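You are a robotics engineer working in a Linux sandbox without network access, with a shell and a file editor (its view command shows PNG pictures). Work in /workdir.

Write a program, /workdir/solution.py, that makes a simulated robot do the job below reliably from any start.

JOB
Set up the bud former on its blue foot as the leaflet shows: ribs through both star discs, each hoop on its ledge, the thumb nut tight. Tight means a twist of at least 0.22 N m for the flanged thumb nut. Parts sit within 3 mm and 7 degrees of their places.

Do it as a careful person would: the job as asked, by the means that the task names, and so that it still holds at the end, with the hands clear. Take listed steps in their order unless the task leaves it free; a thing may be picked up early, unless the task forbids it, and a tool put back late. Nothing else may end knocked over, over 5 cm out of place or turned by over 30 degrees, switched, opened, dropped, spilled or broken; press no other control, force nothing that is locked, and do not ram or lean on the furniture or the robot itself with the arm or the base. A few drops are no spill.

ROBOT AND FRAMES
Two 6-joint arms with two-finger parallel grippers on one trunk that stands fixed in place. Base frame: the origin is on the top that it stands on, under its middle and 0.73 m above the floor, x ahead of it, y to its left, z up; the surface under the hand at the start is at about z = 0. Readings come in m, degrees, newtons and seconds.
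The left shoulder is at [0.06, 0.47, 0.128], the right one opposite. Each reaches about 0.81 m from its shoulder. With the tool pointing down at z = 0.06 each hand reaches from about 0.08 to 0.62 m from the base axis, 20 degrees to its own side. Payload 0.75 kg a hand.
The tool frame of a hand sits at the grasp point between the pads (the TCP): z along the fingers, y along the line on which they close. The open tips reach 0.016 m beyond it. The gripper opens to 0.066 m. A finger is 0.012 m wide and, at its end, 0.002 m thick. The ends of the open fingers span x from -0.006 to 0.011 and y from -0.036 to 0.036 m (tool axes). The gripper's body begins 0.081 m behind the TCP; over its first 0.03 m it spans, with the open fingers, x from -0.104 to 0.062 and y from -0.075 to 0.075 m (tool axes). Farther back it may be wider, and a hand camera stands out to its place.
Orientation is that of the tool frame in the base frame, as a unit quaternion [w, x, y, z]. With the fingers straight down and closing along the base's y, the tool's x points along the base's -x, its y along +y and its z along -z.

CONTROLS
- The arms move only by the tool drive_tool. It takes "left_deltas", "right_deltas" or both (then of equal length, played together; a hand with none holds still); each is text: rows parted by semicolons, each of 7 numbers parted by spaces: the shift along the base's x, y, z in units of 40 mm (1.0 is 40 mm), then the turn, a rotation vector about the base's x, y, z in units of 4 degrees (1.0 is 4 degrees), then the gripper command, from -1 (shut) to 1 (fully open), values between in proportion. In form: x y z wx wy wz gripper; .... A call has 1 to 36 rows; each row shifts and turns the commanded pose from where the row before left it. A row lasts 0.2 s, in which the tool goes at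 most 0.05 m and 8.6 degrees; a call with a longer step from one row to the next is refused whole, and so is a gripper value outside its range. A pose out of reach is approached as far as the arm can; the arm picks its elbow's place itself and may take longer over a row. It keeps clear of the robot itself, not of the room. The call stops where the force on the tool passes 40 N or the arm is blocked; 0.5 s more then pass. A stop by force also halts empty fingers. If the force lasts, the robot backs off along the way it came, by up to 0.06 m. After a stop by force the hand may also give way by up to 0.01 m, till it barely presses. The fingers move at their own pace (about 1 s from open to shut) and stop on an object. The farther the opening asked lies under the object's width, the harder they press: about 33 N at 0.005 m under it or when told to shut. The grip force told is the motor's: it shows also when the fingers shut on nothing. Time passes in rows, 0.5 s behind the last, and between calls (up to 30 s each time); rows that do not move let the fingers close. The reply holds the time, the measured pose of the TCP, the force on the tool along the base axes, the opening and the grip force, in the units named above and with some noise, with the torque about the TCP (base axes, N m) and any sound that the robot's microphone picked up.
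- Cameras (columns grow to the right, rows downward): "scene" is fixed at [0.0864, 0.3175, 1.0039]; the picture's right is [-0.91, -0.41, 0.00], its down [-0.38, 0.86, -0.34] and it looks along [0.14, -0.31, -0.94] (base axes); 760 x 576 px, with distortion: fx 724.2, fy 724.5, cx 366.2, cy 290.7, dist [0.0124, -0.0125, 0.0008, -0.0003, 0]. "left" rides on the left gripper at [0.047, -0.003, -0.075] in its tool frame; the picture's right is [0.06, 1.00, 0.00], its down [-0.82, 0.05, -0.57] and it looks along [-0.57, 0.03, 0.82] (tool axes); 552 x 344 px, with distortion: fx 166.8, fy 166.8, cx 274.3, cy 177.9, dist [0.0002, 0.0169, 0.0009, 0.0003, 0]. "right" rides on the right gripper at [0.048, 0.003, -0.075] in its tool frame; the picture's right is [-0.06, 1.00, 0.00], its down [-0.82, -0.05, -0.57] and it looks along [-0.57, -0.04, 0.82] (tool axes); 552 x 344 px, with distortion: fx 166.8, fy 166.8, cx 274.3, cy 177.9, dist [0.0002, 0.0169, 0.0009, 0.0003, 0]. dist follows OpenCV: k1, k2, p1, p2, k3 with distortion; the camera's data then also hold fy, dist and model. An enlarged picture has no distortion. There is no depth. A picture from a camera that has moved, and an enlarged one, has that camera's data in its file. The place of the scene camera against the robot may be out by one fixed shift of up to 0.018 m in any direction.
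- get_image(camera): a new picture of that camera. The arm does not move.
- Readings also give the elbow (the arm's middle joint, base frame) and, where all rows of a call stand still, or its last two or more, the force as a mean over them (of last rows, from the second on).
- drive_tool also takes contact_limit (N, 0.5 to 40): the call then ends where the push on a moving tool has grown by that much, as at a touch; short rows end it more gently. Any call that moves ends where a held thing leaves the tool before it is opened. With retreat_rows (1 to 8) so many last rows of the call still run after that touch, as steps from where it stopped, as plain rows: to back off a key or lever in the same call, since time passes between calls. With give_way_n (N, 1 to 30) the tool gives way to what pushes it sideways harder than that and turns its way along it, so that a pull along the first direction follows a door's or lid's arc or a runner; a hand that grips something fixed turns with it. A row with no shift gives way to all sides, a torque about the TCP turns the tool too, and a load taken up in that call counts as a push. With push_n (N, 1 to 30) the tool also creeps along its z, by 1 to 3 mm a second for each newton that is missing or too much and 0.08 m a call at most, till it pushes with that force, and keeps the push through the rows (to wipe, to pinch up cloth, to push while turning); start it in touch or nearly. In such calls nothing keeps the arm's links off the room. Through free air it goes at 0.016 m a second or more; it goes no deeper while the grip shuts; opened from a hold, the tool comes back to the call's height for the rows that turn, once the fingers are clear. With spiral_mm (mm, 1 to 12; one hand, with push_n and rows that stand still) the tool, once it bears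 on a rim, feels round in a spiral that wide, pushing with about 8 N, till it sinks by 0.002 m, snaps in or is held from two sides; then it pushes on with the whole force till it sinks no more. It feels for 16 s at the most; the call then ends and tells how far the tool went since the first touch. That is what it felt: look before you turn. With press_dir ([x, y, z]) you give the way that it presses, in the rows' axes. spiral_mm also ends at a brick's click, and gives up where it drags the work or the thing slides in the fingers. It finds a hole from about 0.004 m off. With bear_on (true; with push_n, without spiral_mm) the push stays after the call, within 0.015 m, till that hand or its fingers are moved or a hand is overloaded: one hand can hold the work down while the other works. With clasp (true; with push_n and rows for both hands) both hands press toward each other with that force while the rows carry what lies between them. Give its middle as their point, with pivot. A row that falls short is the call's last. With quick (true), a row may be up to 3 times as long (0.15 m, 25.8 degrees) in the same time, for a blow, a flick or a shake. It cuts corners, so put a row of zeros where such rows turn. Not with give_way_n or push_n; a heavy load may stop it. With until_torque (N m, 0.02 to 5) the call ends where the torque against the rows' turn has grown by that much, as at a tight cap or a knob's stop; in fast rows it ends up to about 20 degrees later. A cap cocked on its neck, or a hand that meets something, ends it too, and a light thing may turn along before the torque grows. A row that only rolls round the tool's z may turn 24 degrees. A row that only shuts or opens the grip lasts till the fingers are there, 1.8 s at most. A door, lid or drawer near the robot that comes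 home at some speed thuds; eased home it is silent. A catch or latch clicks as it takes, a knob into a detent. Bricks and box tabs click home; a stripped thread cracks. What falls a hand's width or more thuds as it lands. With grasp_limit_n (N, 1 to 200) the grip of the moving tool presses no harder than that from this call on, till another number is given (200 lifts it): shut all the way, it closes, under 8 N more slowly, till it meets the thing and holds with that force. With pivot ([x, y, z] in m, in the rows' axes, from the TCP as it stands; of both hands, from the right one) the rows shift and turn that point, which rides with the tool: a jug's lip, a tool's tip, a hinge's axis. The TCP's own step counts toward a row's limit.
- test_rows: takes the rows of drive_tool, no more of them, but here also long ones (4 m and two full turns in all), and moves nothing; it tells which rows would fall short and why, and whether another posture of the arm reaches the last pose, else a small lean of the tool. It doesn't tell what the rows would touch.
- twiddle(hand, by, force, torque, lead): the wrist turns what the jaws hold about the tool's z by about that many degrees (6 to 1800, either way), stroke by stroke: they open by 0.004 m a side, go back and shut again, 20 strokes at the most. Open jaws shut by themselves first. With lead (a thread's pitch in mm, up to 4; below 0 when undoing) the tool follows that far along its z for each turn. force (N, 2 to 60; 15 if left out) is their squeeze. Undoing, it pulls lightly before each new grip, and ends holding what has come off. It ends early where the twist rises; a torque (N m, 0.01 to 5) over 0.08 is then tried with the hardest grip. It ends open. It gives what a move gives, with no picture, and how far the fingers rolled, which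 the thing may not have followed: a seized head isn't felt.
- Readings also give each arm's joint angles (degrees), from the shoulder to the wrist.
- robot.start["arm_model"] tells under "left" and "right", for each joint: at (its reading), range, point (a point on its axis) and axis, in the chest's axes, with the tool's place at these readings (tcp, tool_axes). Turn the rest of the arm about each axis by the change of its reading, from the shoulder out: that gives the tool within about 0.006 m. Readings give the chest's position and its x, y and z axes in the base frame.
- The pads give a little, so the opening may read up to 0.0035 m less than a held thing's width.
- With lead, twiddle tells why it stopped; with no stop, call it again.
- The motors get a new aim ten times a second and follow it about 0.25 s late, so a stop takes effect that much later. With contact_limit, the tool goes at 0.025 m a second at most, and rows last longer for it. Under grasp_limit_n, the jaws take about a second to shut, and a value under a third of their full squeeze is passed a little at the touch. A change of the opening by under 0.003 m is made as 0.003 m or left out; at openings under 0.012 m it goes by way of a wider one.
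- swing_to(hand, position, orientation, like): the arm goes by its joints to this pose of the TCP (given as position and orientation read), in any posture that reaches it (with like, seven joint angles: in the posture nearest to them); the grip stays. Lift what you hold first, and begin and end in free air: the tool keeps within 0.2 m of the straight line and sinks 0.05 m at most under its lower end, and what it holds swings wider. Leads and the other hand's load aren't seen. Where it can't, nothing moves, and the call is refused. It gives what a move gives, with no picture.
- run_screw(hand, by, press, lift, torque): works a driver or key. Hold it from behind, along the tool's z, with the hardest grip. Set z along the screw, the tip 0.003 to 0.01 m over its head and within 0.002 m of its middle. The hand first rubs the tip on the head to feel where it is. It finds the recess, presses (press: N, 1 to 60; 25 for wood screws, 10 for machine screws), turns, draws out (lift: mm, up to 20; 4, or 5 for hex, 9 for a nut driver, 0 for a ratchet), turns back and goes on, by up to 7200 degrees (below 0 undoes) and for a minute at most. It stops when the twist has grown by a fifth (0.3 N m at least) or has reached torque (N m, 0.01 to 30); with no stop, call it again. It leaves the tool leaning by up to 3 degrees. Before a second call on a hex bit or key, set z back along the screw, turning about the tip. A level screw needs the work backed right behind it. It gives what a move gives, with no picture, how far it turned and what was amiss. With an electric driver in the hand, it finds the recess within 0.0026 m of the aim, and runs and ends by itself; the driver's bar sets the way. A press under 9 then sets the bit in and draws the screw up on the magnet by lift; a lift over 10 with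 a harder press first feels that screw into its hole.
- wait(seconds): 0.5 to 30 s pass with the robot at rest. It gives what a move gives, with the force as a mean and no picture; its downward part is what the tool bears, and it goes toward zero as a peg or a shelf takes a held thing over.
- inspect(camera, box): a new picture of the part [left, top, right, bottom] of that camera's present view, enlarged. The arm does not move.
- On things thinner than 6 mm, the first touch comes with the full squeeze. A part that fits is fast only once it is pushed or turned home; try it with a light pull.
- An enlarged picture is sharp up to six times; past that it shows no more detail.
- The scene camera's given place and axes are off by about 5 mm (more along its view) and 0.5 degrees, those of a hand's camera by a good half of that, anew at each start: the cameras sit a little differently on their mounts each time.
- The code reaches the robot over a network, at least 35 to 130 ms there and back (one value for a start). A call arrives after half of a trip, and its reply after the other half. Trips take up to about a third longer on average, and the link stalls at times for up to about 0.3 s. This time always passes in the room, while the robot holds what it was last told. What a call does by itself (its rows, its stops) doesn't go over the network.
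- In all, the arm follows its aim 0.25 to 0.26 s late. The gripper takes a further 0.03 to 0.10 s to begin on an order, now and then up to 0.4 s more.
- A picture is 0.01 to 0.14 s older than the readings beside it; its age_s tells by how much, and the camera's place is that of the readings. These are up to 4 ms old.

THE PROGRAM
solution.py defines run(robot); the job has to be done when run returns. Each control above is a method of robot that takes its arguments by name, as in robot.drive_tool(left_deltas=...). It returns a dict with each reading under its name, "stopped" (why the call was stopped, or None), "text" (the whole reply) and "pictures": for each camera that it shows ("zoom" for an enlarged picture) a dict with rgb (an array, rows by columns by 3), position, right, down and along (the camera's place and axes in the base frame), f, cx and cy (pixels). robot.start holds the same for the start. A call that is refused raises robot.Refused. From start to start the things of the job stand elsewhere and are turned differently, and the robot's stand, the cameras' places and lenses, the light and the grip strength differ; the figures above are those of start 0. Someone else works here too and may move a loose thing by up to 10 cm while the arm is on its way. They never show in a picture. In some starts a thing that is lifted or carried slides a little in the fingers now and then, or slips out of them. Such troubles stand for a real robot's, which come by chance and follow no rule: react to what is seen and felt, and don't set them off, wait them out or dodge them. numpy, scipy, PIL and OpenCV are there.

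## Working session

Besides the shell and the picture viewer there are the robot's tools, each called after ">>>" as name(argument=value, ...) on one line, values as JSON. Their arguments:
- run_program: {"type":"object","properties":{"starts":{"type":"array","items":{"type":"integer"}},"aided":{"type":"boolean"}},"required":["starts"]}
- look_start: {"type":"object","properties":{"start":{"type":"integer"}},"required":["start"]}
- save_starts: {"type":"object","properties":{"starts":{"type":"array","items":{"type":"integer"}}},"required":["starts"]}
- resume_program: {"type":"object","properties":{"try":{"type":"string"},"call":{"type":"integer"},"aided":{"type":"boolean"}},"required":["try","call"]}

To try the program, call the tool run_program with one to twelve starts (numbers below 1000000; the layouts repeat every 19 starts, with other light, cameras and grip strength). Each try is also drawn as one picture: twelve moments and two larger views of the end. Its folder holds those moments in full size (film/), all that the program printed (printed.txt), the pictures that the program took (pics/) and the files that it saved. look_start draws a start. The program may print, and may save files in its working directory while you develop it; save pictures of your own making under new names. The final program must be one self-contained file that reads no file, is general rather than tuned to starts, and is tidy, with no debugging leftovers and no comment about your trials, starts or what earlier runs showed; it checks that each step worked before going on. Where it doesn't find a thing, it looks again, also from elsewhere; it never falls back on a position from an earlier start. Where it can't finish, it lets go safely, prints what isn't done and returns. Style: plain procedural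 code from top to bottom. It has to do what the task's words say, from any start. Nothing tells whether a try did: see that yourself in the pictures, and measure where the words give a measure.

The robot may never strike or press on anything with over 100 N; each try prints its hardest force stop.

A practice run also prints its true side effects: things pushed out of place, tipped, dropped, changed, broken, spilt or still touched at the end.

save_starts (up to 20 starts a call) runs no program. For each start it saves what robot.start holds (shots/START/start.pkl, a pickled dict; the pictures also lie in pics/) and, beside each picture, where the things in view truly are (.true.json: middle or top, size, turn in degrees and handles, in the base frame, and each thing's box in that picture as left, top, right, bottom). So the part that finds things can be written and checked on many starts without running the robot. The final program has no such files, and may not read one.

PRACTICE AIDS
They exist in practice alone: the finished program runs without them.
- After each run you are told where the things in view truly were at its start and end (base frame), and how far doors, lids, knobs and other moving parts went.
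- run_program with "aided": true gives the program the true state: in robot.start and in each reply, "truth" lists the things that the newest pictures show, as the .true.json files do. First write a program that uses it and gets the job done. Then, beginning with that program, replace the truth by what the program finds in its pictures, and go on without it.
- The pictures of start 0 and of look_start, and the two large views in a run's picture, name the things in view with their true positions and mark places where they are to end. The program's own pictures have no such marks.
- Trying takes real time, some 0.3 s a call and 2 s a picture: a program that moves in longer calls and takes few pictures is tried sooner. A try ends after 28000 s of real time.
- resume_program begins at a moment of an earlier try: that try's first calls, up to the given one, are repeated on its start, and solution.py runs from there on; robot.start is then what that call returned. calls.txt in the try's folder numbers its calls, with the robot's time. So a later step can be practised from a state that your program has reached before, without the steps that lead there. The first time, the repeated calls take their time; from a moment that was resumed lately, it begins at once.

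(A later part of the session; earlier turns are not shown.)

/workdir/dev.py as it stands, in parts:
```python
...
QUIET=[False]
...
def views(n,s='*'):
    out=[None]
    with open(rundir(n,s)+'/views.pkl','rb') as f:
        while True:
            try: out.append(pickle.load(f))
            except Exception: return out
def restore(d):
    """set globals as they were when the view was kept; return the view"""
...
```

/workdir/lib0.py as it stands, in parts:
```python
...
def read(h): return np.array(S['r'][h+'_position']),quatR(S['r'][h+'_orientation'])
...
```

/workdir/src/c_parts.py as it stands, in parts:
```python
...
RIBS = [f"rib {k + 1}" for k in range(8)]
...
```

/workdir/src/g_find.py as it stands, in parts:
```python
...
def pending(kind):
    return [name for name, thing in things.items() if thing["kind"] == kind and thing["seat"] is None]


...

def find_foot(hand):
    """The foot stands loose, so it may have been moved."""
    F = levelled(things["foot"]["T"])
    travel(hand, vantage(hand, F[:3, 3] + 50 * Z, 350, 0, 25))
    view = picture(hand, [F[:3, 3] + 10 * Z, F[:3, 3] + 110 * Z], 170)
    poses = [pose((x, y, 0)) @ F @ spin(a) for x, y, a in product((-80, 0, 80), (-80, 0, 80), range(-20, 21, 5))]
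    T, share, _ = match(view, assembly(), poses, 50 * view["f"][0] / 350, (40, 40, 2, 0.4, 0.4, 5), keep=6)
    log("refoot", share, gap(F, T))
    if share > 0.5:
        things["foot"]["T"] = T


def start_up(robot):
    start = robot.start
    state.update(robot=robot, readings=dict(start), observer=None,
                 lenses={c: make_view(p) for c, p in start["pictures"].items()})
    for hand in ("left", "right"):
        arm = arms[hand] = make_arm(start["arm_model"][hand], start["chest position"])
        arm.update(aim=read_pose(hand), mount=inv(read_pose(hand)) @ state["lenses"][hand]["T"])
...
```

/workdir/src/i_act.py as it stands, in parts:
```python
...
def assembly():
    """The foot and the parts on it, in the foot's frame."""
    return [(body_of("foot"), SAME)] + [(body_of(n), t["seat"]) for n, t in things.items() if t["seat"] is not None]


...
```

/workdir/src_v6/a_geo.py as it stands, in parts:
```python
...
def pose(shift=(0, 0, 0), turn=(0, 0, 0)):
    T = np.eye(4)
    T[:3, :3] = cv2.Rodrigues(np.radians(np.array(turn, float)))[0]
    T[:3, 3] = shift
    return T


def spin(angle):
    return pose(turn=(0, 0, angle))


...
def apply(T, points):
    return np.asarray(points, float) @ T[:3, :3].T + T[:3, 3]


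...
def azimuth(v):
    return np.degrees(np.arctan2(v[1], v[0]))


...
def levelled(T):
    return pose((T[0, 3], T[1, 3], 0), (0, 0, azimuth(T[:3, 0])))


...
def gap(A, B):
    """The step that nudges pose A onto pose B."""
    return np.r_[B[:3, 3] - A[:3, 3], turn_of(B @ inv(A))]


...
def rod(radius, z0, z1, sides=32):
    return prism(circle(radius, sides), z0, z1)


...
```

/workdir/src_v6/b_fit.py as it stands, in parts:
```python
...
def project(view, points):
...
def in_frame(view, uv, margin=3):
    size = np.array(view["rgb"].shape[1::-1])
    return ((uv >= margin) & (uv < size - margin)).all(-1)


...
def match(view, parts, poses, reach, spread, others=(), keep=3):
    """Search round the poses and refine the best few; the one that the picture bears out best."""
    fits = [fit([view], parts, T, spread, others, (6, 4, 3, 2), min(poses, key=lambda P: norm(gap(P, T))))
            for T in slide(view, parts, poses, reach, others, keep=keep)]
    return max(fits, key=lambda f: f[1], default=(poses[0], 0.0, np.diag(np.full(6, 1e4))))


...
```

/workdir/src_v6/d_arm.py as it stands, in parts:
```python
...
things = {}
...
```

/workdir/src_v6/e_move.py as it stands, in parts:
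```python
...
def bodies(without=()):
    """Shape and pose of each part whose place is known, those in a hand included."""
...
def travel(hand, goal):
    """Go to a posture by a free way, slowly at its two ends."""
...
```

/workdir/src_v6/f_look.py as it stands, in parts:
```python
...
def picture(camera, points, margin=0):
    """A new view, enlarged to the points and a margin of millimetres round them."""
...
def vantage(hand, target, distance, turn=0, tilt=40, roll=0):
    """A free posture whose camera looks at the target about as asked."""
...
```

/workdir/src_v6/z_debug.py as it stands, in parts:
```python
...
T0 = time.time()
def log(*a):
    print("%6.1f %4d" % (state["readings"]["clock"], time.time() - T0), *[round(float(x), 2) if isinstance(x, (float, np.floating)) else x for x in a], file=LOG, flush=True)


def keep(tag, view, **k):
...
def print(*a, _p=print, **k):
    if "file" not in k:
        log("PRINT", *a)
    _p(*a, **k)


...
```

```bash
cd /workdir && cat src/z_debug.py dev.py; cat dry.py
```

```text
import pickle, time, traceback
np.set_printoptions(precision=2, suppress=True, linewidth=200)
LOG = open("log.txt", "w")
KEPT = [0]
SEEN = set()
T0 = time.time()


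def log(*a):
    print("%6.1f %4d" % (state["readings"]["clock"], time.time() - T0), *[round(float(x), 2) if isinstance(x, (float, np.floating)) else x for x in a], file=LOG, flush=True)


def keep(tag, view, **k):
    KEPT[0] += 1
    log("pic", KEPT[0], tag, *[v for n, v in k.items() if isinstance(v, float)], k.get("name", ""))
    d = {n: v for n, v in view.items() if isinstance(n, str) and n not in ("slopes", "fingers", "rgb", "maps")}
    d["png"] = cv2.imencode(".png", view["rgb"])[1]
    d.update(tag=tag, info=k, things={n: dict(t) for n, t in things.items()}, fixtures={n: f[1] for n, f in fixtures.items()},
             arms={h: dict(a) for h, a in arms.items()}, readings={n: v for n, v in state["readings"].items() if n not in ("pictures", "text", "truth")})
    with open("views.pkl", "ab") as f:
        pickle.dump(d, f)


class Counting:
    def __init__(self, robot, calls=0):
        self._r, self.calls = robot, calls

    def __getattr__(self, name):
        f = getattr(self._r, name)
        if name in ("start", "Refused"):
            return f

        def call(**k):
            self.calls += 1
            r = f(**k)
            if name == "drive_tool":
                t = r["text"].split("\n")[0]
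                import re
                key = re.sub(r"[-0-9.]+", "#", t)[:60]
                if key not in SEEN:
                    SEEN.add(key); log("TEXT", r["text"][:400].replace("\n", " | "))
            return r
        return call


def checkpoint(tag):
    import zlib
    log("CHECKPOINT", tag, state["robot"].calls)
    lenses = {c: {k: (np.zeros_like(v) if k == "rgb" else v) for k, v in l.items() if isinstance(k, str) and k not in ("slopes", "maps")} for c, l in state["lenses"].items()}
    st = {k: v for k, v in state.items() if k not in ("robot", "lenses", "readings")}
    st.update(lenses=lenses, readings={n: v for n, v in state["readings"].items() if n not in ("pictures", "text", "truth")})
    open("state_%d.pkl" % state["robot"].calls, "wb").write(zlib.compress(pickle.dumps(dict(state=st, arms=arms, things=things, fixtures=fixtures, calls=state["robot"].calls))))


_start_up, _survey, _run = start_up, survey, run


def start_up(robot):
    if "RESUME" not in globals():
        return _start_up(Counting(robot))
    import base64, zlib
    ds = [pickle.loads(zlib.decompress(base64.b64decode(r))) for r in RESUME]
    d = min(ds, key=lambda d: abs(d["state"]["readings"]["clock"] - robot.start["clock"]) + 1000 * sum(norm(np.array(d["state"]["readings"][h + "_position"]) - robot.start[h + "_position"]) for h in ("left", "right")))
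    state.update(d["state"], robot=Counting(robot, d["calls"])); arms.update(d["arms"]); things.update(d["things"]); fixtures.update(d["fixtures"])
    state.setdefault("observer", None)
    for arm in arms.values():
        arm.setdefault("doubt", AIM_DOUBT); arm.setdefault("width", 66)
    for t in things.values():
        t.setdefault("last", []); t.setdefault("touched", t["seat"] is not None)
        if t["seat"] is not None and t["kind"] != "nut":
            STEPS.remove(t["kind"])


def survey(mishaps):
    if "RESUME" not in globals():
        _survey(mishaps)
        log("MISSING", missing(things))
        checkpoint("survey")


def print(*a, _p=print, **k):
    if "file" not in k:
        log("PRINT", *a)
    _p(*a, **k)


def run(robot):
    try:
        _run(robot)
    except Exception:
        log(traceback.format_exc()); print(traceback.format_exc()[-250:])
    log("END")


_play, _follow = play, follow


def play(hand, steps, **options):
    arm = arms[hand]
    arm.setdefault("true", read_pose(hand))
    for s in steps:
        arm["true"] = nudged(arm["true"], s)
    try:
        _play(hand, steps, **options)
    except Trouble:
        arm["true"] = read_pose(hand)
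        raise


def follow(hand, path, free=True):
    arm, before = arms[hand], joints_now(hand)
    _follow(hand, path, free)
    if free and np.abs(joints_now(hand) - path[-1]).max() > 2.5:
        log("BIG MISS", joints_now(hand) - path[-1], state["readings"]["text"][:300].replace("\n", " | "))
    with open("moves.pkl", "ab") as f:
        pickle.dump(dict(hand=hand, path=np.array(path), before=before, after=joints_now(hand), true=joints_for(arm, arm["true"]), free=free, load=arm["load"],
                         clock=state["readings"]["clock"], force=state["readings"][hand + "_contact_force"], torque=state["readings"][hand + "_torque"]), f)
import pickle,glob,sys,time,os,json
for f in sorted(glob.glob('/workdir/src/[a-y]_*.py')): exec(compile(open(f).read(),f,'exec'))
np.set_printoptions(precision=2,suppress=True,linewidth=200)
QUIET=[False]
def log(*a):
    if not QUIET[0]: print(*[round(float(x), 2) if isinstance(x, (float, np.floating)) else x for x in a])
def keep(*a,**k): pass
def rundir(n,s='*'): return glob.glob('/workdir/runs/%03d_*start%s'%(n,s))[0]
def views(n,s='*'):
    out=[None]
    with open(rundir(n,s)+'/views.pkl','rb') as f:
        while True:
            try: out.append(pickle.load(f))
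            except Exception: return out
def restore(d):
    """set globals as they were when the view was kept; return the view"""
    things.clear(); things.update({n:dict(t) for n,t in d['things'].items()}); arms.update({h:dict(a) for h,a in d['arms'].items()}); state['readings']=d['readings']
    for n,T in d['fixtures'].items():
        if n in fixtures: fixtures[n]=(fixtures[n][0],T)
        elif n=='leaflet': fixtures[n]=(LEAFLET,T)
    v=make_view(dict(rgb=cv2.imdecode(d['png'],1),right=X,down=Y,along=Z,position=(0,0,0),f=1,cx=0,cy=0))
    v.update({k:d[k] for k in ('T','f','centre','dist','q') if k in d})
    cam=min(arms,key=lambda h:norm(tool_pose(h)[:3,3]-v['T'][:3,3])) if 'q' in d else 'scene'; v['camera']=cam
    v['fingers']=[b for hand in arms for b in solids(arms[hand], joints_now(hand), opening_now(hand))[:2 if hand == cam else 4]]
    return v
def overlay(view,bs,others=(),sc=1.0,col=(0,255,0),im=None,text=''):
    if im is None: im=cv2.resize(view['rgb'],None,fx=sc,fy=sc,interpolation=cv2.INTER_CUBIC if sc>1 else cv2.INTER_AREA)
    if len(bs):
        p,a=seen_edges(view,bs,others,1500)
        for u,v in (project(view,p)+0.5)*sc-0.5: cv2.circle(im,(int(u*16),int(v*16)),9,col,-1,cv2.LINE_AA,4)
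    if text: cv2.putText(im,text,(4,14),0,0.5,(0,0,0),3,cv2.LINE_AA); cv2.putText(im,text,(4,14),0,0.5,(255,255,0),1,cv2.LINE_AA)
    return im
def show(ims,cols=2,name='a'):
    h=max(i.shape[0] for i in ims);w=max(i.shape[1] for i in ims)
    g=np.zeros((h*((len(ims)+cols-1)//cols),w*cols,3),np.uint8)
    for k,i in enumerate(ims): g[(k//cols)*h:(k//cols)*h+i.shape[0],(k%cols)*w:(k%cols)*w+i.shape[1]]=i
    cv2.imwrite(f'/workdir/v/{name}.png',g[...,::-1])
def back(view,uv,z):
    d=view['T'][:3,:3]@np.r_[(np.array(uv)-view['centre'])/view['f'],1]; e=view['T'][:3,3]
    return e+d*(z-e[2])/d[2]
class Mock:
    """kinematic stand-in: rows move the pose exactly"""
    def __init__(s,n):
        s.start=pickle.load(open(f'/workdir/shots/{n}/start.pkl','rb')); s.r={k:v for k,v in s.start.items() if k!='pictures'}; s.rows=0
    def drive_tool(s,**k):
        for h in('left','right'):
            for row in k.get(h+'_deltas','').split(';') if h+'_deltas' in k else ():
                v=np.array(row.split(),float); assert norm(v[:3])*40<=50 and norm(v[3:6])*4<=8.6,row
                w,x,y,z=s.r[h+'_orientation']; q=(Rotation.from_rotvec(v[3:6]*4,degrees=True)*Rotation.from_quat([x,y,z,w])).as_quat()
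                s.r[h+'_orientation']=[q[3],*q[:3]]; s.r[h+'_position']=np.array(s.r[h+'_position'])+v[:3]*0.04; s.r[h+'_grip_width']=(v[6]+1)*0.033; s.r['clock']+=0.2
        s.r['clock']+=0.6
        return dict(s.r)

NAMES={'short sleeve':'short sleeve','long sleeve':'long sleeve','wide star disc':'wide disc','narrow star disc':'narrow disc','large former hoop':'large hoop','middle former hoop':'middle hoop','small former hoop':'small hoop','flanged thumb nut':'nut'}
def truth(s):
    """true poses of layout s"""
    out={}; ribs={}
    for f in glob.glob(f'/workdir/shots/{s%19}/pics/*.true.json'):
        for t in json.load(open(f))['things']:
            c=np.array(t['centre'])*1000
            if t['name']=='plywood rib': ribs[round(c[0])]=(c,t['yaw']); continue
            n=NAMES[t['name']]; H=KINDS[n]['body']['middle'][2]
            out[n]=pose(c,(0,0,t['yaw']))@(pose(turn=(0,90,0)) if 'sleeve' in n and c[2]<13 else SAME)@pose((0,0,-H))
            if 'sleeve' in n and c[2]<13: out[n]=pose(c,(0,0,-8))@spin(90+0)@pose(turn=(0,90,0))@pose((0,0,-H)) 
    c,yaw=ribs[min(ribs)]; out['rack']=R=pose(c,(0,0,yaw))@pose((-46,0,-70))
    for k in range(8): out[f'rib {k+1}']=R@pose((0,36*k,0))
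    return out
def load_state(n,s,k):
    """restore the k-th checkpoint"""
    import zlib
    fs=sorted(glob.glob(rundir(n,s)+'/state_*.pkl'),key=lambda f:int(f.split('_')[-1][:-4]))
    d=pickle.loads(zlib.decompress(open(fs[k],'rb').read()))
    for a,b in ((state,'state'),(arms,'arms'),(things,'things'),(fixtures,'fixtures')): a.clear(); a.update(d[b])
    return fs[k]
# dry.py statefile : run solution.py's run() on a kinematic mock from a checkpoint, pictures faked
import sys,os,base64,pickle,zlib,numpy as np
st=os.path.abspath(sys.argv[1]); os.makedirs('/tmp/dry',exist_ok=True); src=open('/workdir/solution.py').read(); os.chdir('/tmp/dry')
for f in os.listdir('.'): os.remove(f)
g={}; exec(compile(src,'solution.py','exec'),g); g['RESUME']=[base64.b64encode(open(st,'rb').read())]
from scipy.spatial.transform import Rotation
class M:
    Refused=RuntimeError
    def __init__(s): s.r=dict(pickle.loads(zlib.decompress(open(st,'rb').read()))['state']['readings']); s.r['stopped']=None; s.r['text']=''; s.start=dict(s.r)
    def drive_tool(s,**k):
        for h in('left','right'):
            for row in k[h+'_deltas'].split(';') if h+'_deltas' in k else ():
                v=np.array(row.split(),float); assert np.linalg.norm(v[:3])*40<=50 and np.linalg.norm(v[3:6])*4<=8.6,row
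                s.r[h+'_grip_width']=max((v[6]+1)*0.033,g.get('WIDTH',0)/1000); s.r['clock']+=0.2
            if h+'_deltas' in k:
                a=g['arms'][h]; q=g['joints_for'](a,a['aim']); q=q-g['lag'](q-g['lag'](q,0),0); T=g['links'](a,q)[1]; q=Rotation.from_matrix(T[:3,:3]).as_quat(); s.r[h+'_orientation']=[q[3],*q[:3]]; s.r[h+'_position']=T[:3,3]/1000
        s.r['clock']+=0.6
        return dict(s.r)
    def twiddle(s,**k): return dict(s.r,text='it stopped as the twist rose')
    def wait(s,**k): return dict(s.r)
    def inspect(s,camera,box):
        T=g['read_pose'](camera)@g['arms'][camera]['mount'] if camera!='scene' else g['state']['lenses']['scene']['T']
        return dict(pictures=dict(zoom=dict(rgb=np.zeros((34,55,3),np.uint8),position=T[:3,3]/1000,right=T[:3,0],down=T[:3,1],along=T[:3,2],f=17,cx=27,cy=17)))
g['match']=lambda view,parts,poses,*a,**k:(poses[0 if sys._getframe(2).f_code.co_name in('tighten',) or sys._getframe(3).f_code.co_name=='confirm' else len(poses)//2],0.9,np.eye(6))
g['fit']=lambda view,parts,T,*a,**k:(T,0.9,np.eye(6))
jf=g['jaws_for']
def jaws_for(w): g['WIDTH']=w; return jf(w)
g['jaws_for']=jaws_for
g['squared']=lambda v,k,T:T
so=g['screw_on']; NN=[0]
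def screw_on(h,z):
    so(h,z); NN[0]+=1; return 0.35*(NN[0]>2)
g['screw_on']=screw_on
g['run'](M())
print(os.popen("grep -E 'PLAN|PLACE|HANDOVER|TROUBLE|PRINT|Trouble|Error|line |END' /tmp/dry/log.txt | cut -c1-150").read())
```

```bash
cd /workdir && python3 - <<'E'
p='src/g_find.py'; s=open(p).read()
old=s[s.index("def find_foot(hand):"):s.index("def start_up(robot):")]
new='''def find_foot(hand):
    """The foot stands loose, so it may have been moved. The discs have play on it, so only its sockets tell its turn."""
    F = levelled(things["foot"]["T"])
    travel(hand, vantage(hand, F[:3, 3] + 50 * Z, 350, 0, 25))
    view = picture(hand, [F[:3, 3] + 10 * Z, F[:3, 3] + 110 * Z], 170)
    poses = [pose((x, y, 0)) @ F @ spin(a) for x, y, a in product((-80, 0, 80), (-80, 0, 80), range(-20, 21, 5))]
    T, share, _ = match(view, assembly(), poses, 50 * view["f"][0] / 350, (40, 40, 2, 0.4, 0.4, 5), keep=6)
    log("refoot", share, gap(F, T))
    keep("refoot", view, name="foot", T=T, share=share)
    if share > 0.5:
        things["foot"]["T"], poses = T, [T @ spin(a) for a in range(-6, 7, 2)]
        view = picture(hand, [T[:3, 3] + 20 * Z], 70)
        things["foot"]["T"] = match(view, assembly()[:1], poses, 10, (2, 2, 2, 0.4, 0.4, 2), bodies(["foot"]))[0]
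        log("refoot2", gap(F, things["foot"]["T"]))
        keep("refoot2", view, name="foot", T=things["foot"]["T"], share=share)


'''
open(p,'w').write(s.replace(old,new))
E
ls runs | tail -12; grep -h " pic " runs/029_start151/log.txt | awk '{print $5}' | sort | uniq -c; grep -n "refoot\|Mishap" runs/029_start151/log.txt | head -20
```

```text
028_start126
028_start127
028_start130
028_start132
029_start136
029_start140
029_start142
029_start143
029_start145
029_start146
029_start149
029_start151
     14 cal
     90 foot
      7 mishap
    152 sight
     18 survey
333: 573.0  693 PRINT Mishap: the rib does not go into the wide disc
335: 580.8  703 refoot 0.75 [ 1.02 -1.06 -0.65  0.17 -0.07  4.77]
405: 716.4  954 PRINT Mishap: the left arm does not reach that far
407: 726.6  976 refoot 0.78 [ 2.1  -0.93 -0.57  0.24 -0.06 -3.72]
417: 756.9 1014 PRINT Mishap: the rib 8 is not where it was
419: 773.0 1037 refoot 0.73 [-0.55 -0.57 -0.65  0.2  -0.08  4.05]
613:1124.4 1716 PRINT Mishap: the rib does not go into the wide disc
615:1134.6 1735 refoot 0.75 [ 0.05 -1.78 -0.17  0.11 -0.05 -4.15]
708:1312.4 2002 PRINT Mishap: the rib 4 is not where it was
710:1318.5 2010 refoot 0.79 [-0.44  1.84 -0.08  0.21  0.02  0.44]
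895:1604.2 2474 PRINT Mishap: the rib 1 is not in its place
897:1619.4 2490 refoot 0.83 [ 0.88 -0.52  0.17  0.2   0.01  0.51]
910:1656.8 2563 PRINT Mishap: the left hand was stopped: stopped in row 9 (left hand): the force on the tool passed its limit at 51 N (the readings are from after the stop); the commanded pose is now the measured one
912:1669.1 2583 refoot 0.76 [ 0.55 -1.23  0.25  0.2   0.11  1.35]
927:    log("refoot", share, gap(F, T))
936:    log("refoot", share, gap(F, T))
```

```bash
cd /workdir && cat > t60.py <<'E'
from dev import *
QUIET[0]=True
for run,s in ((29,151),(29,140),(29,143)):
    V=views(run,s); n=0
    for i,d in enumerate(V):
        if d and d['tag']=='foot' and i%4==0:
            v=restore(d); T0=d['info']['T']
            if not in_frame(v,project(v,apply(T0,rod(50,16,28,8)))).mean()>0.7: continue
            seated=sum(t['seat'] is not None for t in things.values())
            if seated<2: continue
            out=[]
            for e in (-4,4):
                T=T0@pose((1,-1,0),(0,0,e)); things['foot']['T']=T
                R,sh,_=match(v,assembly()[:1],[T@spin(a) for a in range(-6,7,2)],10,(2,2,2,.4,.4,2),bodies(['foot']))
                out.append(np.r_[gap(T0,R)[[0,1,2,5]],sh])
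            print(s,i,v['camera'],seated,*out); n+=1
            if n>=9: break
E
python3 t60.py
```

```text
151 172 right 5 [-0.03  0.06  0.54  0.68  0.84] [-0.05  0.07  0.5   0.67  0.82]
151 184 left 5 [ 0.94  0.09 -0.3  -0.65  0.73] [ 0.93  0.07 -0.31 -0.73  0.69]
151 204 left 6 [-0.12  0.42  0.61 -0.83  0.85] [-0.13  0.4   0.6  -0.85  0.85]
151 236 right 8 [ 0.03 -0.26  0.26 -0.41  0.88] [ 0.06 -0.28  0.33 -0.44  0.88]
151 256 left 9 [ 0.01  0.04  0.06 -0.08  0.85] [-0.    0.04  0.06  0.07  0.84]
151 260 right 9 [ 0.28  0.28  0.14 -0.38  0.85] [ 0.35  0.34  0.14 -0.33  0.82]
151 272 left 9 [ 0.13 -0.15  0.32 -0.29  0.7 ] [ 0.14 -0.14  0.33 -0.35  0.68]
151 276 right 9 [ 0.39  0.29 -0.02 -0.32  0.8 ] [ 0.33  0.27  0.03 -0.4   0.78]
140 160 left 7 [ 0.19  0.07 -0.9  -1.81  0.73] [ 0.24  0.   -0.82  0.31  0.81]
140 188 right 9 [ 0.15 -0.04  0.26 -0.3   0.75] [ 0.28  0.1   0.23 -0.04  0.76]
140 200 right 9 [-0.8  -0.25  0.45  0.27  0.77] [-0.8  -0.25  0.44  0.26  0.76]
140 232 right 11 [-0.13 -0.    0.05 -0.    0.82] [-0.14 -0.    0.09 -0.01  0.83]
140 236 left 11 [ 0.11  0.09  0.35 -0.18  0.71] [0.15 0.3  0.31 0.27 0.72]
140 240 left 11 [ 0.16 -0.29  0.13 -0.11  0.77] [ 0.34 -0.19  0.06  0.28  0.74]
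140 248 left 11 [ 0.   -0.03  0.2  -0.22  0.79] [ 0.03 -0.06  0.17 -0.31  0.78]
140 256 right 12 [ 0.04  0.49 -0.16 -0.82  0.67] [ 0.07  0.54  0.02 -1.31  0.74]
140 264 right 13 [ 0.29  0.75  0.22 -0.34  0.75] [ 0.48  0.6   0.38 -1.16  0.74]
143 104 right 5 [-0.9  -0.51  0.72  0.58  0.8 ] [-0.9  -0.51  0.72  0.58  0.8 ]
143 160 left 8 [ 0.04  0.03 -0.08  0.1   0.87] [ 0.03  0.03 -0.05  0.09  0.86]
143 172 right 8 [-0.61 -0.37  0.27  0.35  0.77] [-0.63 -0.39  0.29  0.37  0.77]
143 212 right 10 [-1.01  1.38 -1.57 -0.55  0.77] [-1.1   1.46 -1.54 -0.59  0.77]
143 252 left 11 [0.15 0.09 0.07 0.29 0.78] [0.22 0.09 0.06 0.32 0.79]
143 260 right 12 [ 0.26  0.63  0.25 -4.93  0.73] [ 0.2   0.62  0.27 -0.54  0.72]
143 268 right 13 [ 0.35  0.37 -0.19 -0.43  0.72] [ 0.36  0.37 -0.21 -0.43  0.79]
143 276 right 14 [ 0.63  0.88 -0.84 -4.85  0.73] [ 0.56  0.83 -0.9  -0.7   0.7 ]
143 288 left 15 [-4.8  -4.22  1.52 -3.66  0.37] [-3.42 -5.01  1.38  8.99  0.34]
```

```bash
cd /workdir && grep -E "SET|refoot|Mishap|PLACE|entered" runs/029_start151/log.txt | cut -c1-130 | sed -n 1,60p
```

```text
 200.5  243 PLACE short sleeve left drop 8 -0.21
 249.0  295 SET short sleeve 0.92 [-0.78  0.13 -0.42  0.03  0.2   0.47]
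 268.4  314 PLACE wide disc left drop 8 -90.15
 306.0  369 SET wide disc 0.98 [-0.65  0.64  0.2  -0.19 -0.14 -0.32]
 336.5  404 PLACE long sleeve right drop 0 89.73
 369.1  447 SET long sleeve 0.95 [ 0.49  0.61 -0.42  0.08 -0.11  0.5 ]
 395.6  469 PLACE narrow disc left drop 0 -90.61
 424.1  501 SET narrow disc 0.99 [-0.68  0.59  1.02  0.02  0.16  0.57]
 444.6  518 PLACE rib 8 left drop 0 -0.71
 489.5  583 entered wide disc 0.0 1 0.07
 517.8  624 entered wide disc 1.5 1 0.42
 530.9  644 entered wide disc -1.5 1 0.06
 540.1  658 entered wide disc 3.0 1 0.52
 570.3  691 entered wide disc -3.0 1 0.98
 573.0  693 PRINT Mishap: the rib does not go into the wide disc
 580.8  703 refoot 0.75 [ 1.02 -1.06 -0.65  0.17 -0.07  4.77]
 580.8  703 PLACE rib 8 left drop 0 3.99
 621.8  750 entered wide disc 0.0 -1 0.3
 631.2  765 entered wide disc 1.5 -1 -0.44
 640.8  780 entered wide disc -1.5 -1 7.13
 647.7  795 entered narrow disc 0.0 -1 -0.27
 675.1  856 entered narrow disc 1.5 -1 -0.18
 687.7  885 entered narrow disc -1.5 -1 0.07
 716.4  954 entered narrow disc 3.0 -1 -0.31
 716.4  954 PRINT Mishap: the left arm does not reach that far
 726.6  976 refoot 0.78 [ 2.1  -0.93 -0.57  0.24 -0.06 -3.72]
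 756.9 1014 PRINT Mishap: the rib 8 is not where it was
 773.0 1037 refoot 0.73 [-0.55 -0.57 -0.65  0.2  -0.08  4.05]
 841.3 1107 PLACE rib 6 left drop 0 4.33
 892.4 1220 entered wide disc 0.03 1 0.33
 919.6 1289 entered wide disc 1.53 1 0.85
 948.2 1365 entered wide disc -1.47 1 7.42
 963.0 1408 entered narrow disc -2.12 1 7.95
 978.4 1437 SET rib 6 0.88 [ 0.1   0.78  0.97  0.97 -0.18 -3.82]
1008.1 1468 PLACE rib 7 left drop 0 92.92
1044.1 1530 entered wide disc 0.0 -1 -5.93
1065.8 1579 entered wide disc 1.5 -1 -6.1
1091.1 1637 entered wide disc -1.5 -1 -6.49
1102.3 1668 entered wide disc 3.0 -1 -6.9
1120.9 1711 entered wide disc -3.0 -1 -5.94
1124.4 1716 PRINT Mishap: the rib does not go into the wide disc
1134.6 1735 refoot 0.75 [ 0.05 -1.78 -0.17  0.11 -0.05 -4.15]
1134.6 1735 PLACE rib 7 left drop 0 177.49
1180.3 1802 entered wide disc 0.0 -1 5.78
1191.4 1826 entered narrow disc 0.0 -1 5.33
1206.2 1853 SET rib 7 0.91 [ 0.34  0.81  0.43  0.46 -0.13 -0.38]
1235.0 1884 PLACE rib 5 right drop 0 -46.25
1261.2 1920 entered wide disc 0.0 -1 3.85
1268.3 1937 entered narrow disc 0.0 -1 6.88
1283.4 1970 SET rib 5 0.93 [-0.17 -0.6   0.85 -0.92  0.83 -0.3 ]
1312.4 2002 PRINT Mishap: the rib 4 is not where it was
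1318.5 2010 refoot 0.79 [-0.44  1.84 -0.08  0.21  0.02  0.44]
1361.7 2058 PLACE rib 3 left drop 0 89.93
1392.2 2104 entered wide disc 0.0 -1 0.39
1402.9 2123 entered wide disc 1.5 -1 7.61
1410.3 2146 entered narrow disc 0.0 -1 7.07
1425.0 2186 SET rib 3 0.85 [ 1.86  0.38 -0.02  0.16 -0.61  0.78]
1455.2 2221 PLACE rib 2 right drop 0 -91.37
1482.0 2266 entered wide disc 0.0 1 7.12
1496.9 2304 entered narrow disc 0.0 1 7.88
```

```bash
cd /workdir && python3 - <<'E'
p='src/g_find.py'; s=open(p).read()
old=s[s.index("def find_foot(hand):"):s.index("def start_up(robot):")]
new='''def find_foot(hand):
    """The foot stands loose, so it may have been moved. Till a rib locks the discs, only the sockets tell its turn."""
    F = levelled(things["foot"]["T"])
    travel(hand, vantage(hand, F[:3, 3] + 50 * Z, 350, 0, 25))
    view = picture(hand, [F[:3, 3] + 10 * Z, F[:3, 3] + 110 * Z], 170)
    poses = [pose((x, y, 0)) @ F @ spin(a) for x, y, a in product((-80, 0, 80), (-80, 0, 80), range(-20, 21, 5))]
    T, share, _ = match(view, assembly(), poses, 50 * view["f"][0] / 350, (40, 40, 2, 0.4, 0.4, 5), keep=6)
    log("refoot", share, gap(F, T))
    keep("refoot", view, name="foot", T=T, share=share)
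    if share > 0.5:
        things["foot"]["T"] = T
    if share > 0.5 and pending("rib") == RIBS:
        view, poses = picture(hand, [T[:3, 3] + 20 * Z], 70), [T @ spin(a) for a in range(-6, 7, 2)]
        things["foot"]["T"] = match(view, assembly()[:1], poses, 10, (2, 2, 2, 0.4, 0.4, 2), bodies(["foot"]), 6)[0]
        log("refoot2", gap(F, things["foot"]["T"]))
        keep("refoot2", view, name="foot", T=things["foot"]["T"], share=share)


'''
open(p,'w').write(s.replace(old,new))
E
cat > t60.py <<'E'
from dev import *
QUIET[0]=True
for run,s in ((29,151),(29,140),(29,143),(29,149),(29,136)):
    V=views(run,s); n=0
    for i,d in enumerate(V):
        if d and d['tag']=='foot':
            v=restore(d); T0=d['info']['T']
            if not in_frame(v,project(v,apply(T0,rod(50,16,28,8)))).mean()>0.7: continue
            seated=sum(t['seat'] is not None for t in things.values())
            if seated<2 or seated>4: continue
            out=[]
            for e in (-4,4):
                T=T0@pose((1,-1,0),(0,0,e)); things['foot']['T']=T
                R,sh,_=match(v,assembly()[:1],[T@spin(a) for a in range(-6,7,2)],10,(2,2,2,.4,.4,2),bodies(['foot']),6)
                out.append(np.r_[gap(T0,R)[[0,1,2,5]],sh,azimuth(R[:3,0])])
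            print(s,i,v['camera'],seated,*out); n+=1
            if n>=4: break
E
python3 t60.py
```

```text
151 110 left 4 [ 0.19 -1.36 -0.12 -3.4   0.86  0.49] [-0.05 -0.85 -0.03 -3.82  0.84  0.07]
151 133 left 4 [ 0.11 -0.34 -0.18 -2.63  0.77  0.3 ] [-0.02 -0.86 -0.12 -2.82  0.72  0.1 ]
140 49 left 2 [ 0.07 -0.2   0.29 -0.1   0.64  0.23] [ 0.74 -0.51  2.08 -1.14  0.64 -0.8 ]
140 65 right 4 [ 0.91 -0.89  1.14 -0.23  0.75 -0.03] [ 0.91 -0.93  1.13 -0.19  0.74  0.01]
140 87 right 4 [ 0.23 -0.21  0.35 -0.12  0.76 -0.11] [ 0.24 -0.21  0.34 -0.16  0.76 -0.16]
140 90 right 4 [ 0.21 -0.2   0.41  0.11  0.77  0.03] [ 0.22 -0.21  0.42  0.09  0.75  0.01]
136 52 left 2 [ 2.16 -1.61  2.3  -0.68  0.64 -0.18] [ 0.14 -0.03  1.01  0.34  0.72  0.84]
```

```bash
cd /workdir && ls t*.py | tr '\n' ' '; grep -l identify_all t*.py; cat t56.py
```

```text
t1.py t10.py t11.py t12.py t13.py t14.py t15.py t16.py t17.py t18.py t19.py t2.py t20.py t21.py t22.py t23.py t24.py t25.py t26.py t27.py t28.py t29.py t3.py t30.py t31.py t32.py t33.py t34.py t35.py t36.py t37.py t38.py t39.py t4.py t40.py t41.py t42.py t43.py t44.py t45.py t46.py t47.py t48.py t49.py t5.py t50.py t51.py t52.py t53.py t54.py t55.py t56.py t57.py t58.py t6.py t60.py t7.py t8.py t9.py t17.py
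t33.py
t34.py
t35.py
from dev import *
QUIET[0]=True
def put(n,seat): things[n].update(seat=seat,T=things['foot']['T']@seat)
def gd(G): return '%d,L%d,f%d'%(round(apply(G,(2.5,0,8))[2]),round(180-tilt_of(G))*(1 if G[0,2]>=0 else -1),G[1,1]<0)
def step(kind):
    plan=next(filter(None,(plan_pick(n,0) for n in sorted(pending(kind),key=lambda n:-things[n]['T'][0,3]))))
    hand,n,S,G,w=plan; txt='%s%s%s'%(n[-1],hand[0],gd(G))
    for k in range(4):
        c,pl=best_place(hand,n,G,w,obstacles(hand,[n],False))
        c2,p=plan_handover(hand,n,G,w,placings(other(hand),n)) if c>15 else (np.inf,None)
        if pl and c<12+c2: break
        hand=other(hand); G,w=p[2:]; txt+='=>%s'%(gd(G))
    Ts=way_in(kind,*pl)[1:]; arm=arms[hand]; cl=obstacles(hand,[n],False)
    far=max(norm((T@G)[:3,3]-arm['hand']*(T@G)[:3,2]-arm['shoulder']) for T in Ts)
    cle=min(clearance(solids(arm,joints_to(arm,T@G),6),cl) for T in Ts)
    put(n,pl[0]); return '%d:'%(round(azimuth(on_foot(pl[0])[:3,0])/45)*45)+txt+' c%.0f r%d k%.0f'%(c,far,cle)
if __name__=='__main__':
  for a in sys.argv[1:]:
    r,s,*d=map(int,a.split(',')); start_up(Mock(s%19)); load_state(r,s,0); t0=time.time()
    things['foot']['T']=pose((d+[0,0,0])[:3])@levelled(things['foot']['T'])
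    for n in STEPS[:4]: put(n,seats(n)[0][1])
    out=[]
    for k in STEPS[4:12]:
        try: out.append(step(k))
        except Exception as e: out.append("FAIL %s %r"%(k,e)); n=pending(k)[0]; put(n,seats(n)[0][1])
    print(a,s%19,things['foot']['T'][:2,3].round(),round(time.time()-t0),'s  '+' | '.join(out),flush=True)
```

```bash
cd /workdir && cat t35.py; cat t58.py; ls runs | tr '\n' ' '
```

```text
from dev import *
import dev
CAND=[]
def lg(*a): CAND.append(a)
dev.log=lg
def load(n,s):
    fixtures.clear(); start_up(Mock(int(s)%19)); V=views(n,s); vs=[restore(d) for d in V[1:] if d['tag']=='survey']
    for v in vs: v['T']=eye_pose(arms[v['camera']],v['q'],arms[v['camera']]['cal'])
    fixtures.pop("unseen",0)
    return vs
if __name__=='__main__':
  for s in sys.argv[1:]:
    CAND.clear(); vs=load(26,s); tr=truth(int(s)); t0=time.time()
    refine_leaflet(vs); identify_all(vs); out=[]
    for n,t in things.items():
        if n in tr and (not n.startswith('rib') or n=='rib 1'):
            if n=='rack': continue
            m=body_of(n)['middle']
            if t['T'] is None: out.append(n+' NONE'); continue
            e=norm(apply(t['T'],m)-apply(tr[n],m))
            if n=='rib 1': e=min(norm(apply(t['T'],m)-apply(tr[k],m)) for k in ('rib 1','rib 8'))
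            sh=[c[3] for c in CAND if c[0]=='cand' and c[1]==n]+[0,0]
            out.append('%s %.0f (%.2f %.2f)'%(n[0]+n.split()[-1][:2],e,sh[0],sh[1]))
    print(s,' '.join(out),[c[1][[1,2,9,10]] for c in CAND if c[0]=='rack'][0],[round(float(c[3]),2) for c in CAND if c[0]=='leaflet' and len(c)>3],round(time.time()-t0),flush=True)
    pickle.dump(dict(things=dict(things),fixtures=dict(fixtures),arms=dict(arms)),open(f'v/worldb{s}.pkl','wb'))
from dev import *
QUIET[0]=True
np.set_printoptions(precision=1)
for a in sys.argv[1:]:
    r,s=map(int,a.split(',')); start_up(Mock(s%19)); V=views(r,s); last=None
    for i,d in enumerate(V):
        if d is None or d['tag']!='sight' or not d['info']['name'].startswith('rib'): continue
        n=d['info']['name']
        if d['things'][n]['touched'] or d['things'][n]['T'] is None or d['things']['rack']['T'] is None: continue
        first=n!=last; last=n
        if not first: continue
        v=restore(d); T0=things[n]['T']; Tl=d['info']['T']
        parts=[(body_of(m),inv(T0)@things[m]['T']) for m in ['rack']+RIBS if not things[m]['touched'] and things[m]['T'] is not None]
        names=[m for m in ['rack']+RIBS if not things[m]['touched']]
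        reach=min(10*v['f'][0]/max(apply(inv(v['T']),apply(T0,body_of(n)['middle']))[2],40),90)
        Tg,sg,_=match(v,parts,[T0],reach,(5,5,2,0.7,0.7,1),bodies(names))
        T2,s2=sight(v,n,[Tg],2,(1,1,1,1.5,0.7,1.5))
        loc=lambda T:apply(inv(T0)@T,(40,0,90))-(40,0,90)
        e=loc(Tl)-loc(T2)
        print(s,i,n[-1],v['camera'][0],'old',loc(Tl),'%.2f'%d['info']['share'],'group',loc(Tg),'%.2f'%sg,'then',loc(T2),'%.2f'%s2,'***' if norm(e)>2 else '')
002_start2 003_start2 004_start2 005_start2 006_start17 006_start2 007_start2 008_start2 009_start17 009_start2 010_start0 010_start10 010_start12 010_start3 010_start4 010_start7 011_start0 011_start1 011_start10 011_start11 011_start2 011_start3 011_start4 011_start5 011_start6 011_start7 011_start8 011_start9 012_start0 012_start2 012_start8 013_start0 014_start0 015_start0 015_start1 015_start2 015_start8 016_start0 017_start0 017_start2 017_start4 017_start5 018_start0 018_start1 018_start7 018_start9 019_start1 020_start9 021_start0 022_start0 023_start0 024_start9 025_start9 026_start0 026_start10 026_start12 026_start13 026_start14 026_start15 026_start16 026_start17 026_start18 026_start2 026_start8 026_start9 027_start0 027_start12 027_start13 027_start2 027_start8 027_start9 028_start114 028_start121 028_start122 028_start124 028_start126 028_start127 028_start130 028_start132 029_start136 029_start140 029_start142 029_start143 029_start145 029_start146 029_start149 029_start151 
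```

```bash
cd /workdir && sed -e 's/for s in sys.argv\[1:\]:/for a in sys.argv[1:]:\n    r,s=a.split(",")/' -e 's/load(26,s)/load(int(r),s)/' -e '/pickle.dump/d' t35.py > t61.py && (timeout 560 python3 t61.py 28,114 28,121 28,122 28,124 28,126 28,127 28,130 28,132 > v/r1.txt 2>&1 &) ; timeout 560 python3 t61.py 29,136 29,140 29,142 29,143 29,145 29,146 29,149 29,151; sleep 10; cat v/r1.txt
```

```text
Traceback (most recent call last):
  File "/workdir/t61.py", line 25, in <module>
    print(s,' '.join(out),[c[1][[1,2,9,10]] for c in CAND if c[0]=='rack'][0],[round(float(c[3]),2) for c in CAND if c[0]=='leaflet' and len(c)>3],round(time.time()-t0),flush=True)
                          ~~~~~~~~~~~~~~~~~~~~~~~~~~~~~~~~~~~~~~~~~~~~~~~~^^^
IndexError: list index out of range
```

```bash
cd /workdir && sed -i "s/for d in V\[1:\] if d\['tag'\]=='survey'\]/for d in V[1:] if d['tag']=='survey' and d['things']['rack']['T'] is None]/" t61.py && cat v/r1.txt; pgrep -f t61.py; grep -c "survey" runs/029_start136/log.txt; grep -E "MISSING|rack|cand" runs/029_start136/log.txt | cut -c1-120 | head -60
```

```text
1293
1295
19
 153.7  163 rack [0.2  0.3  0.74 0.8  0.82 0.77 0.72 0.74 0.79 0.73 0.13 0.14]
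 153.7  194 cand narrow disc [521.33 268.35  25.22] 0.91
 153.7  194 cand middle hoop [ 495.28 -193.85   30.65] 0.9
 153.7  194 cand small hoop [ 337.82 -201.67   29.84] 0.89
 153.7  194 cand large hoop [ 337.95 -201.99   30.02] 0.88
 153.7  194 cand wide disc [317.83 246.94  25.12] 0.87
 153.7  194 cand middle hoop [ 512.04 -189.82    2.11] 0.64
 153.7  194 cand small hoop [ 340.98 -197.78    2.17] 0.6
 153.7  194 cand wide disc [521.8  268.43  24.33] 0.56
 153.7  194 cand narrow disc [317.8  247.    25.02] 0.55
 153.7  194 cand large hoop [ 348.22 -202.89    2.17] 0.52
 153.7  194 cand narrow disc [534.55 271.15  -0.1 ] 0.51
 153.7  194 cand middle hoop [ 344.23 -186.64   29.95] 0.48
 153.7  194 cand middle hoop [ 354.33 -201.67   29.87] 0.46
 153.7  194 cand wide disc [321.36 251.12   0.17] 0.45
 153.7  194 cand middle hoop [ 341.28 -215.67    2.14] 0.45
 153.7  194 cand middle hoop [ 358.94 -189.72    1.77] 0.44
 153.7  194 cand middle hoop [ 345.07 -216.1    29.82] 0.44
 153.7  194 cand small hoop [ 420.96 -134.12   29.96] 0.43
 153.7  194 cand small hoop [ 431.94 -126.25    1.98] 0.42
 153.7  194 cand narrow disc [533.02 259.34   0.15] 0.42
 153.7  194 cand wide disc [532.93 259.42   0.18] 0.4
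 153.7  194 cand small hoop [316.06 248.36  29.47] 0.4
 153.7  194 cand small hoop [ 485.55 -206.41   30.1 ] 0.4
 153.7  194 cand narrow disc [321.57 251.13   0.19] 0.39
 153.7  194 cand small hoop [ 502.24 -206.85    1.92] 0.39
 153.7  194 cand wide disc [322.91 238.09   0.17] 0.37
 153.7  194 cand large hoop [ 515.36 -207.8     2.02] 0.36
 153.7  194 cand narrow disc [514.57 264.31  23.96] 0.35
 153.7  194 cand middle hoop [ 398.   -277.53    1.95] 0.35
 153.7  194 cand narrow disc [ 406.6  -179.66   24.06] 0.33
 153.7  194 cand large hoop [ 516.76 -178.58    2.07] 0.33
 153.7  194 cand small hoop [ 541.15 -208.57    1.94] 0.33
 153.7  194 cand large hoop [ 499.22 -210.47   30.18] 0.33
 153.7  194 cand large hoop [ 494.21 -100.42   30.06] 0.31
 153.7  194 cand large hoop [ 499.93 -190.15    2.08] 0.31
 153.7  194 cand large hoop [ 498.75 -178.85   30.1 ] 0.3
 153.7  194 cand wide disc [ 258.48 -229.06   24.12] 0.29
 153.7  194 cand wide disc [ 256.6  -183.31   24.09] 0.28
 153.7  194 cand narrow disc [322.98 238.18   0.08] 0.27
 153.7  194 cand wide disc [ 445.99 -170.04    0.  ] 0.26
 153.7  208 cand short sleeve [529.68 -10.14   1.41] 0.95
 153.7  208 cand long sleeve [238.29 324.83   1.09] 0.95
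 153.7  208 cand nut [ 194.06 -147.52    0.91] 0.93
 153.7  208 cand short sleeve [238.23 323.28   0.62] 0.73
 153.7  208 cand long sleeve [519.86 -18.79  -0.29] 0.69
 153.7  208 cand nut [ 192.7  -149.07   19.9 ] 0.64
 153.7  208 cand short sleeve [536.38 -19.69  11.98] 0.58
 153.7  208 cand long sleeve [520.16 -16.35  12.68] 0.51
 153.7  208 cand nut [ 388.25 -200.1    24.03] 0.5
 153.7  208 cand short sleeve [225.63 315.    11.99] 0.45
 153.7  208 cand long sleeve [223.47 321.43  11.87] 0.44
 153.7  208 cand nut [ 192.58 -147.82   23.87] 0.42
 153.7  208 cand nut [ 193.33 -149.04   24.03] 0.42
 153.7  208 cand short sleeve [254.68 322.85  12.01] 0.42
 153.7  208 cand long sleeve [507.11 -29.02  12.31] 0.4
 153.7  208 cand long sleeve [236.45 307.04  11.94] 0.39
 153.7  208 cand nut [ 193.   -149.81   23.88] 0.37
 153.7  208 cand short sleeve [ 386.73 -311.32    0.09] 0.36
 153.7  208 cand nut [ 579.99 -211.45   20.16] 0.35
```

```bash
cd /workdir && timeout 570 python3 t61.py 29,136 29,140 29,142 29,143 29,145 29,146 29,149 29,151; cat v/r1.txt
```

```text
136 ssl 4 (0.95 0.73) lsl 1 (0.95 0.69) wdi 1 (0.87 0.56) ndi 4 (0.91 0.55) lho 5 (0.88 0.52) mho 5 (0.90 0.64) sho 5 (0.89 0.60) nnu 3 (0.93 0.64) r1 2 (0.00 0.00) [0.3  0.74 0.73 0.13] [0.92] 28
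140 ssl 8 (0.81 0.67) lsl 3 (0.96 0.49) wdi 3 (0.84 0.51) ndi 3 (0.84 0.49) lho 3 (0.88 0.52) mho 3 (0.86 0.55) sho 4 (0.87 0.56) nnu 2 (0.87 0.60) r1 2 (0.00 0.00) [0.22 0.78 0.73 0.27] [0.81] 27
142 ssl 4 (0.95 0.81) lsl 3 (0.94 0.65) wdi 2 (0.89 0.54) ndi 3 (0.83 0.58) lho 2 (0.87 0.60) mho 2 (0.85 0.56) sho 1 (0.83 0.59) nnu 4 (0.96 0.93) r1 2 (0.00 0.00) [0.26 0.88 0.67 0.27] [0.91] 28
143 ssl 7 (0.87 0.79) lsl 6 (0.94 0.56) wdi 6 (0.78 0.51) ndi 8 (0.86 0.50) lho 3 (0.88 0.47) mho 6 (0.89 0.58) sho 3 (0.92 0.54) nnu 7 (0.87 0.59) r1 6 (0.00 0.00) [0.3  0.7  0.61 0.39] [0.87] 28
145 ssl 2 (0.96 0.70) lsl 11 (0.96 0.93) wdi 3 (0.91 0.54) ndi 2 (0.88 0.57) lho 2 (0.86 0.48) mho 2 (0.86 0.47) sho 1 (0.87 0.61) nnu 16 (0.89 0.88) r1 2 (0.00 0.00) [0.38 0.87 0.81 0.43] [0.91] 28
146 ssl 7 (0.96 0.68) lsl 6 (0.98 0.61) wdi 5 (0.86 0.48) ndi 6 (0.78 0.50) lho 7 (0.81 0.55) mho 8 (0.90 0.55) sho 7 (0.84 0.59) nnu 5 (0.89 0.67) r1 7 (0.00 0.00) [0.18 0.65 0.69 0.29] [0.86] 28
149 ssl 3 (0.97 0.74) lsl 6 (0.96 0.46) wdi 5 (0.88 0.55) ndi 5 (0.84 0.56) lho 2 (0.91 0.42) mho 3 (0.92 0.57) sho 2 (0.94 0.53) nnu 2 (0.94 0.87) r1 4 (0.00 0.00) [0.27 0.66 0.74 0.25] [0.92] 29
151 ssl 10 (0.96 0.57) lsl 10 (0.78 0.66) wdi 10 (0.88 0.57) ndi 10 (0.84 0.57) lho 9 (0.82 0.56) mho 11 (0.92 0.55) sho 10 (0.85 0.68) nnu 10 (0.81 0.57) r1 10 (0.00 0.00) [0.17 0.76 0.63 0.33] [0.85] 27
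114 ssl 7 (0.98 0.87) lsl 6 (0.92 0.68) wdi 6 (0.90 0.55) ndi 6 (0.89 0.52) lho 7 (0.84 0.55) mho 7 (0.92 0.62) sho 7 (0.84 0.56) nnu 8 (0.92 0.56) r1 7 (0.00 0.00) [0.18 0.76 0.73 0.41] [0.79] 27
Traceback (most recent call last):
  File "/workdir/t61.py", line 25, in <module>
    print(s,' '.join(out),[c[1][[1,2,9,10]] for c in CAND if c[0]=='rack'][0],[round(float(c[3]),2) for c in CAND if c[0]=='leaflet' and len(c)>3],round(time.time()-t0),flush=True)
                          ~~~~~~~~~~~~~~~~~~~~~~~~~~~~~~~~~~~~~~~~~~~~~~~~^^^
IndexError: list index out of range
```

```bash
cd /workdir && grep -E "cand (nut|long)" runs/029_start145/log.txt | head -6 | cut -c1-100; grep -E " see (nut|long)" runs/029_start145/log.txt | cut -c1-120; (timeout 570 python3 t61.py 28,121 28,122 28,124 28,126 > v/r1.txt 2>&1 &) ; timeout 500 python3 t61.py 28,127 28,130 28,132 26,17; sleep 5; cat v/r1.txt
```

```text
 145.7  175 cand long sleeve [425.51 433.29  -0.05] 0.96
 145.7  175 cand long sleeve [431.98 439.66   0.93] 0.93
 145.7  175 cand nut [ 58.57 300.29  -0.07] 0.89
 145.7  175 cand nut [ 71.1  296.48   0.27] 0.88
 145.7  175 cand long sleeve [347.05 411.3    0.25] 0.62
 145.7  175 cand nut [ 73.52 296.31  19.86] 0.57
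 312.0  356 see long sleeve 0.99 [ 5.5   7.4   1.63 -0.2  -0.08  0.07]
 315.3  360 see long sleeve 1.0 [-0.33  0.06  0.02  0.04  0.15 -0.06]
1265.7 1801 see nut 0.23 [ 4.13  1.96 -0.57  0.   -0.02 -0.02]
1309.1 1850 see nut 0.9 [ 0.09 -0.42  1.32 -0.1  -0.18 -0.87]
1312.6 1854 see nut 0.87 [ 0.05  0.15  0.19  0.05 -0.   -0.16]
127 ssl 8 (0.91 0.91) lsl 8 (0.97 0.55) wdi 6 (0.87 0.47) ndi 7 (0.79 0.52) lho 8 (0.91 0.48) mho 9 (0.93 0.53) sho 8 (0.92 0.60) nnu 7 (0.90 0.65) r1 8 (0.00 0.00) [0.21 0.73 0.71 0.26] [0.79] 29
130 ssl 5 (0.97 0.67) lsl 7 (0.94 0.36) wdi 6 (0.83 0.46) ndi 6 (0.77 0.52) lho 3 (0.85 0.47) mho 3 (0.90 0.56) sho 2 (0.86 0.58) nnu 4 (0.92 0.66) r1 5 (0.00 0.00) [0.23 0.68 0.64 0.22] [0.89] 30
132 ssl 11 (0.97 0.64) lsl 11 (0.80 0.63) wdi 11 (0.90 0.53) ndi 11 (0.86 0.58) lho 10 (0.86 0.58) mho 11 (0.92 0.58) sho 11 (0.93 0.63) nnu 25 (0.82 0.80) r1 11 (0.00 0.00) [0.17 0.79 0.68 0.44] [0.89] 28
121 ssl 6 (0.00 0.00) lsl 3 (0.00 0.00) wdi 3 (0.00 0.00) ndi 2 (0.00 0.00) lho 2 (0.00 0.00) mho 2 (0.00 0.00) sho 2 (0.00 0.00) nnu 1 (0.00 0.00) r1 1 (0.00 0.00) [0.28 0.86 0.75 0.31] [0.88] 15
122 ssl 3 (0.93 0.74) lsl 3 (0.88 0.57) wdi 4 (0.89 0.52) ndi 4 (0.87 0.52) lho 4 (0.93 0.50) mho 5 (0.94 0.56) sho 4 (0.93 0.50) nnu 4 (0.93 0.93) r1 4 (0.00 0.00) [0.23 0.78 0.75 0.19] [0.9] 30
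124 ssl 7 (0.92 0.79) lsl 6 (0.92 0.63) wdi 6 (0.80 0.53) ndi 8 (0.82 0.50) lho 2 (0.84 0.53) mho 4 (0.86 0.55) sho 2 (0.88 0.63) nnu 7 (0.88 0.57) r1 5 (0.00 0.00) [0.35 0.74 0.66 0.43] [0.82] 28Traceback (most recent call last):
  File "/workdir/t61.py", line 15, in <module>
    refine_leaflet(vs); identify_all(vs); out=[]
                        ~~~~~~~~~~~~^^^^
  File "/workdir/src/g_find.py", line 145, in identify_all
    if missing(racked()):
               ~~~~~~^^
  File "/workdir/src/g_find.py", line 17, in racked
    return [name for name in RIBS if not things[name]["touched"]]
                                         ~~~~~~~~~~~~^^^^^^^^^^^
KeyError: 'touched'
```

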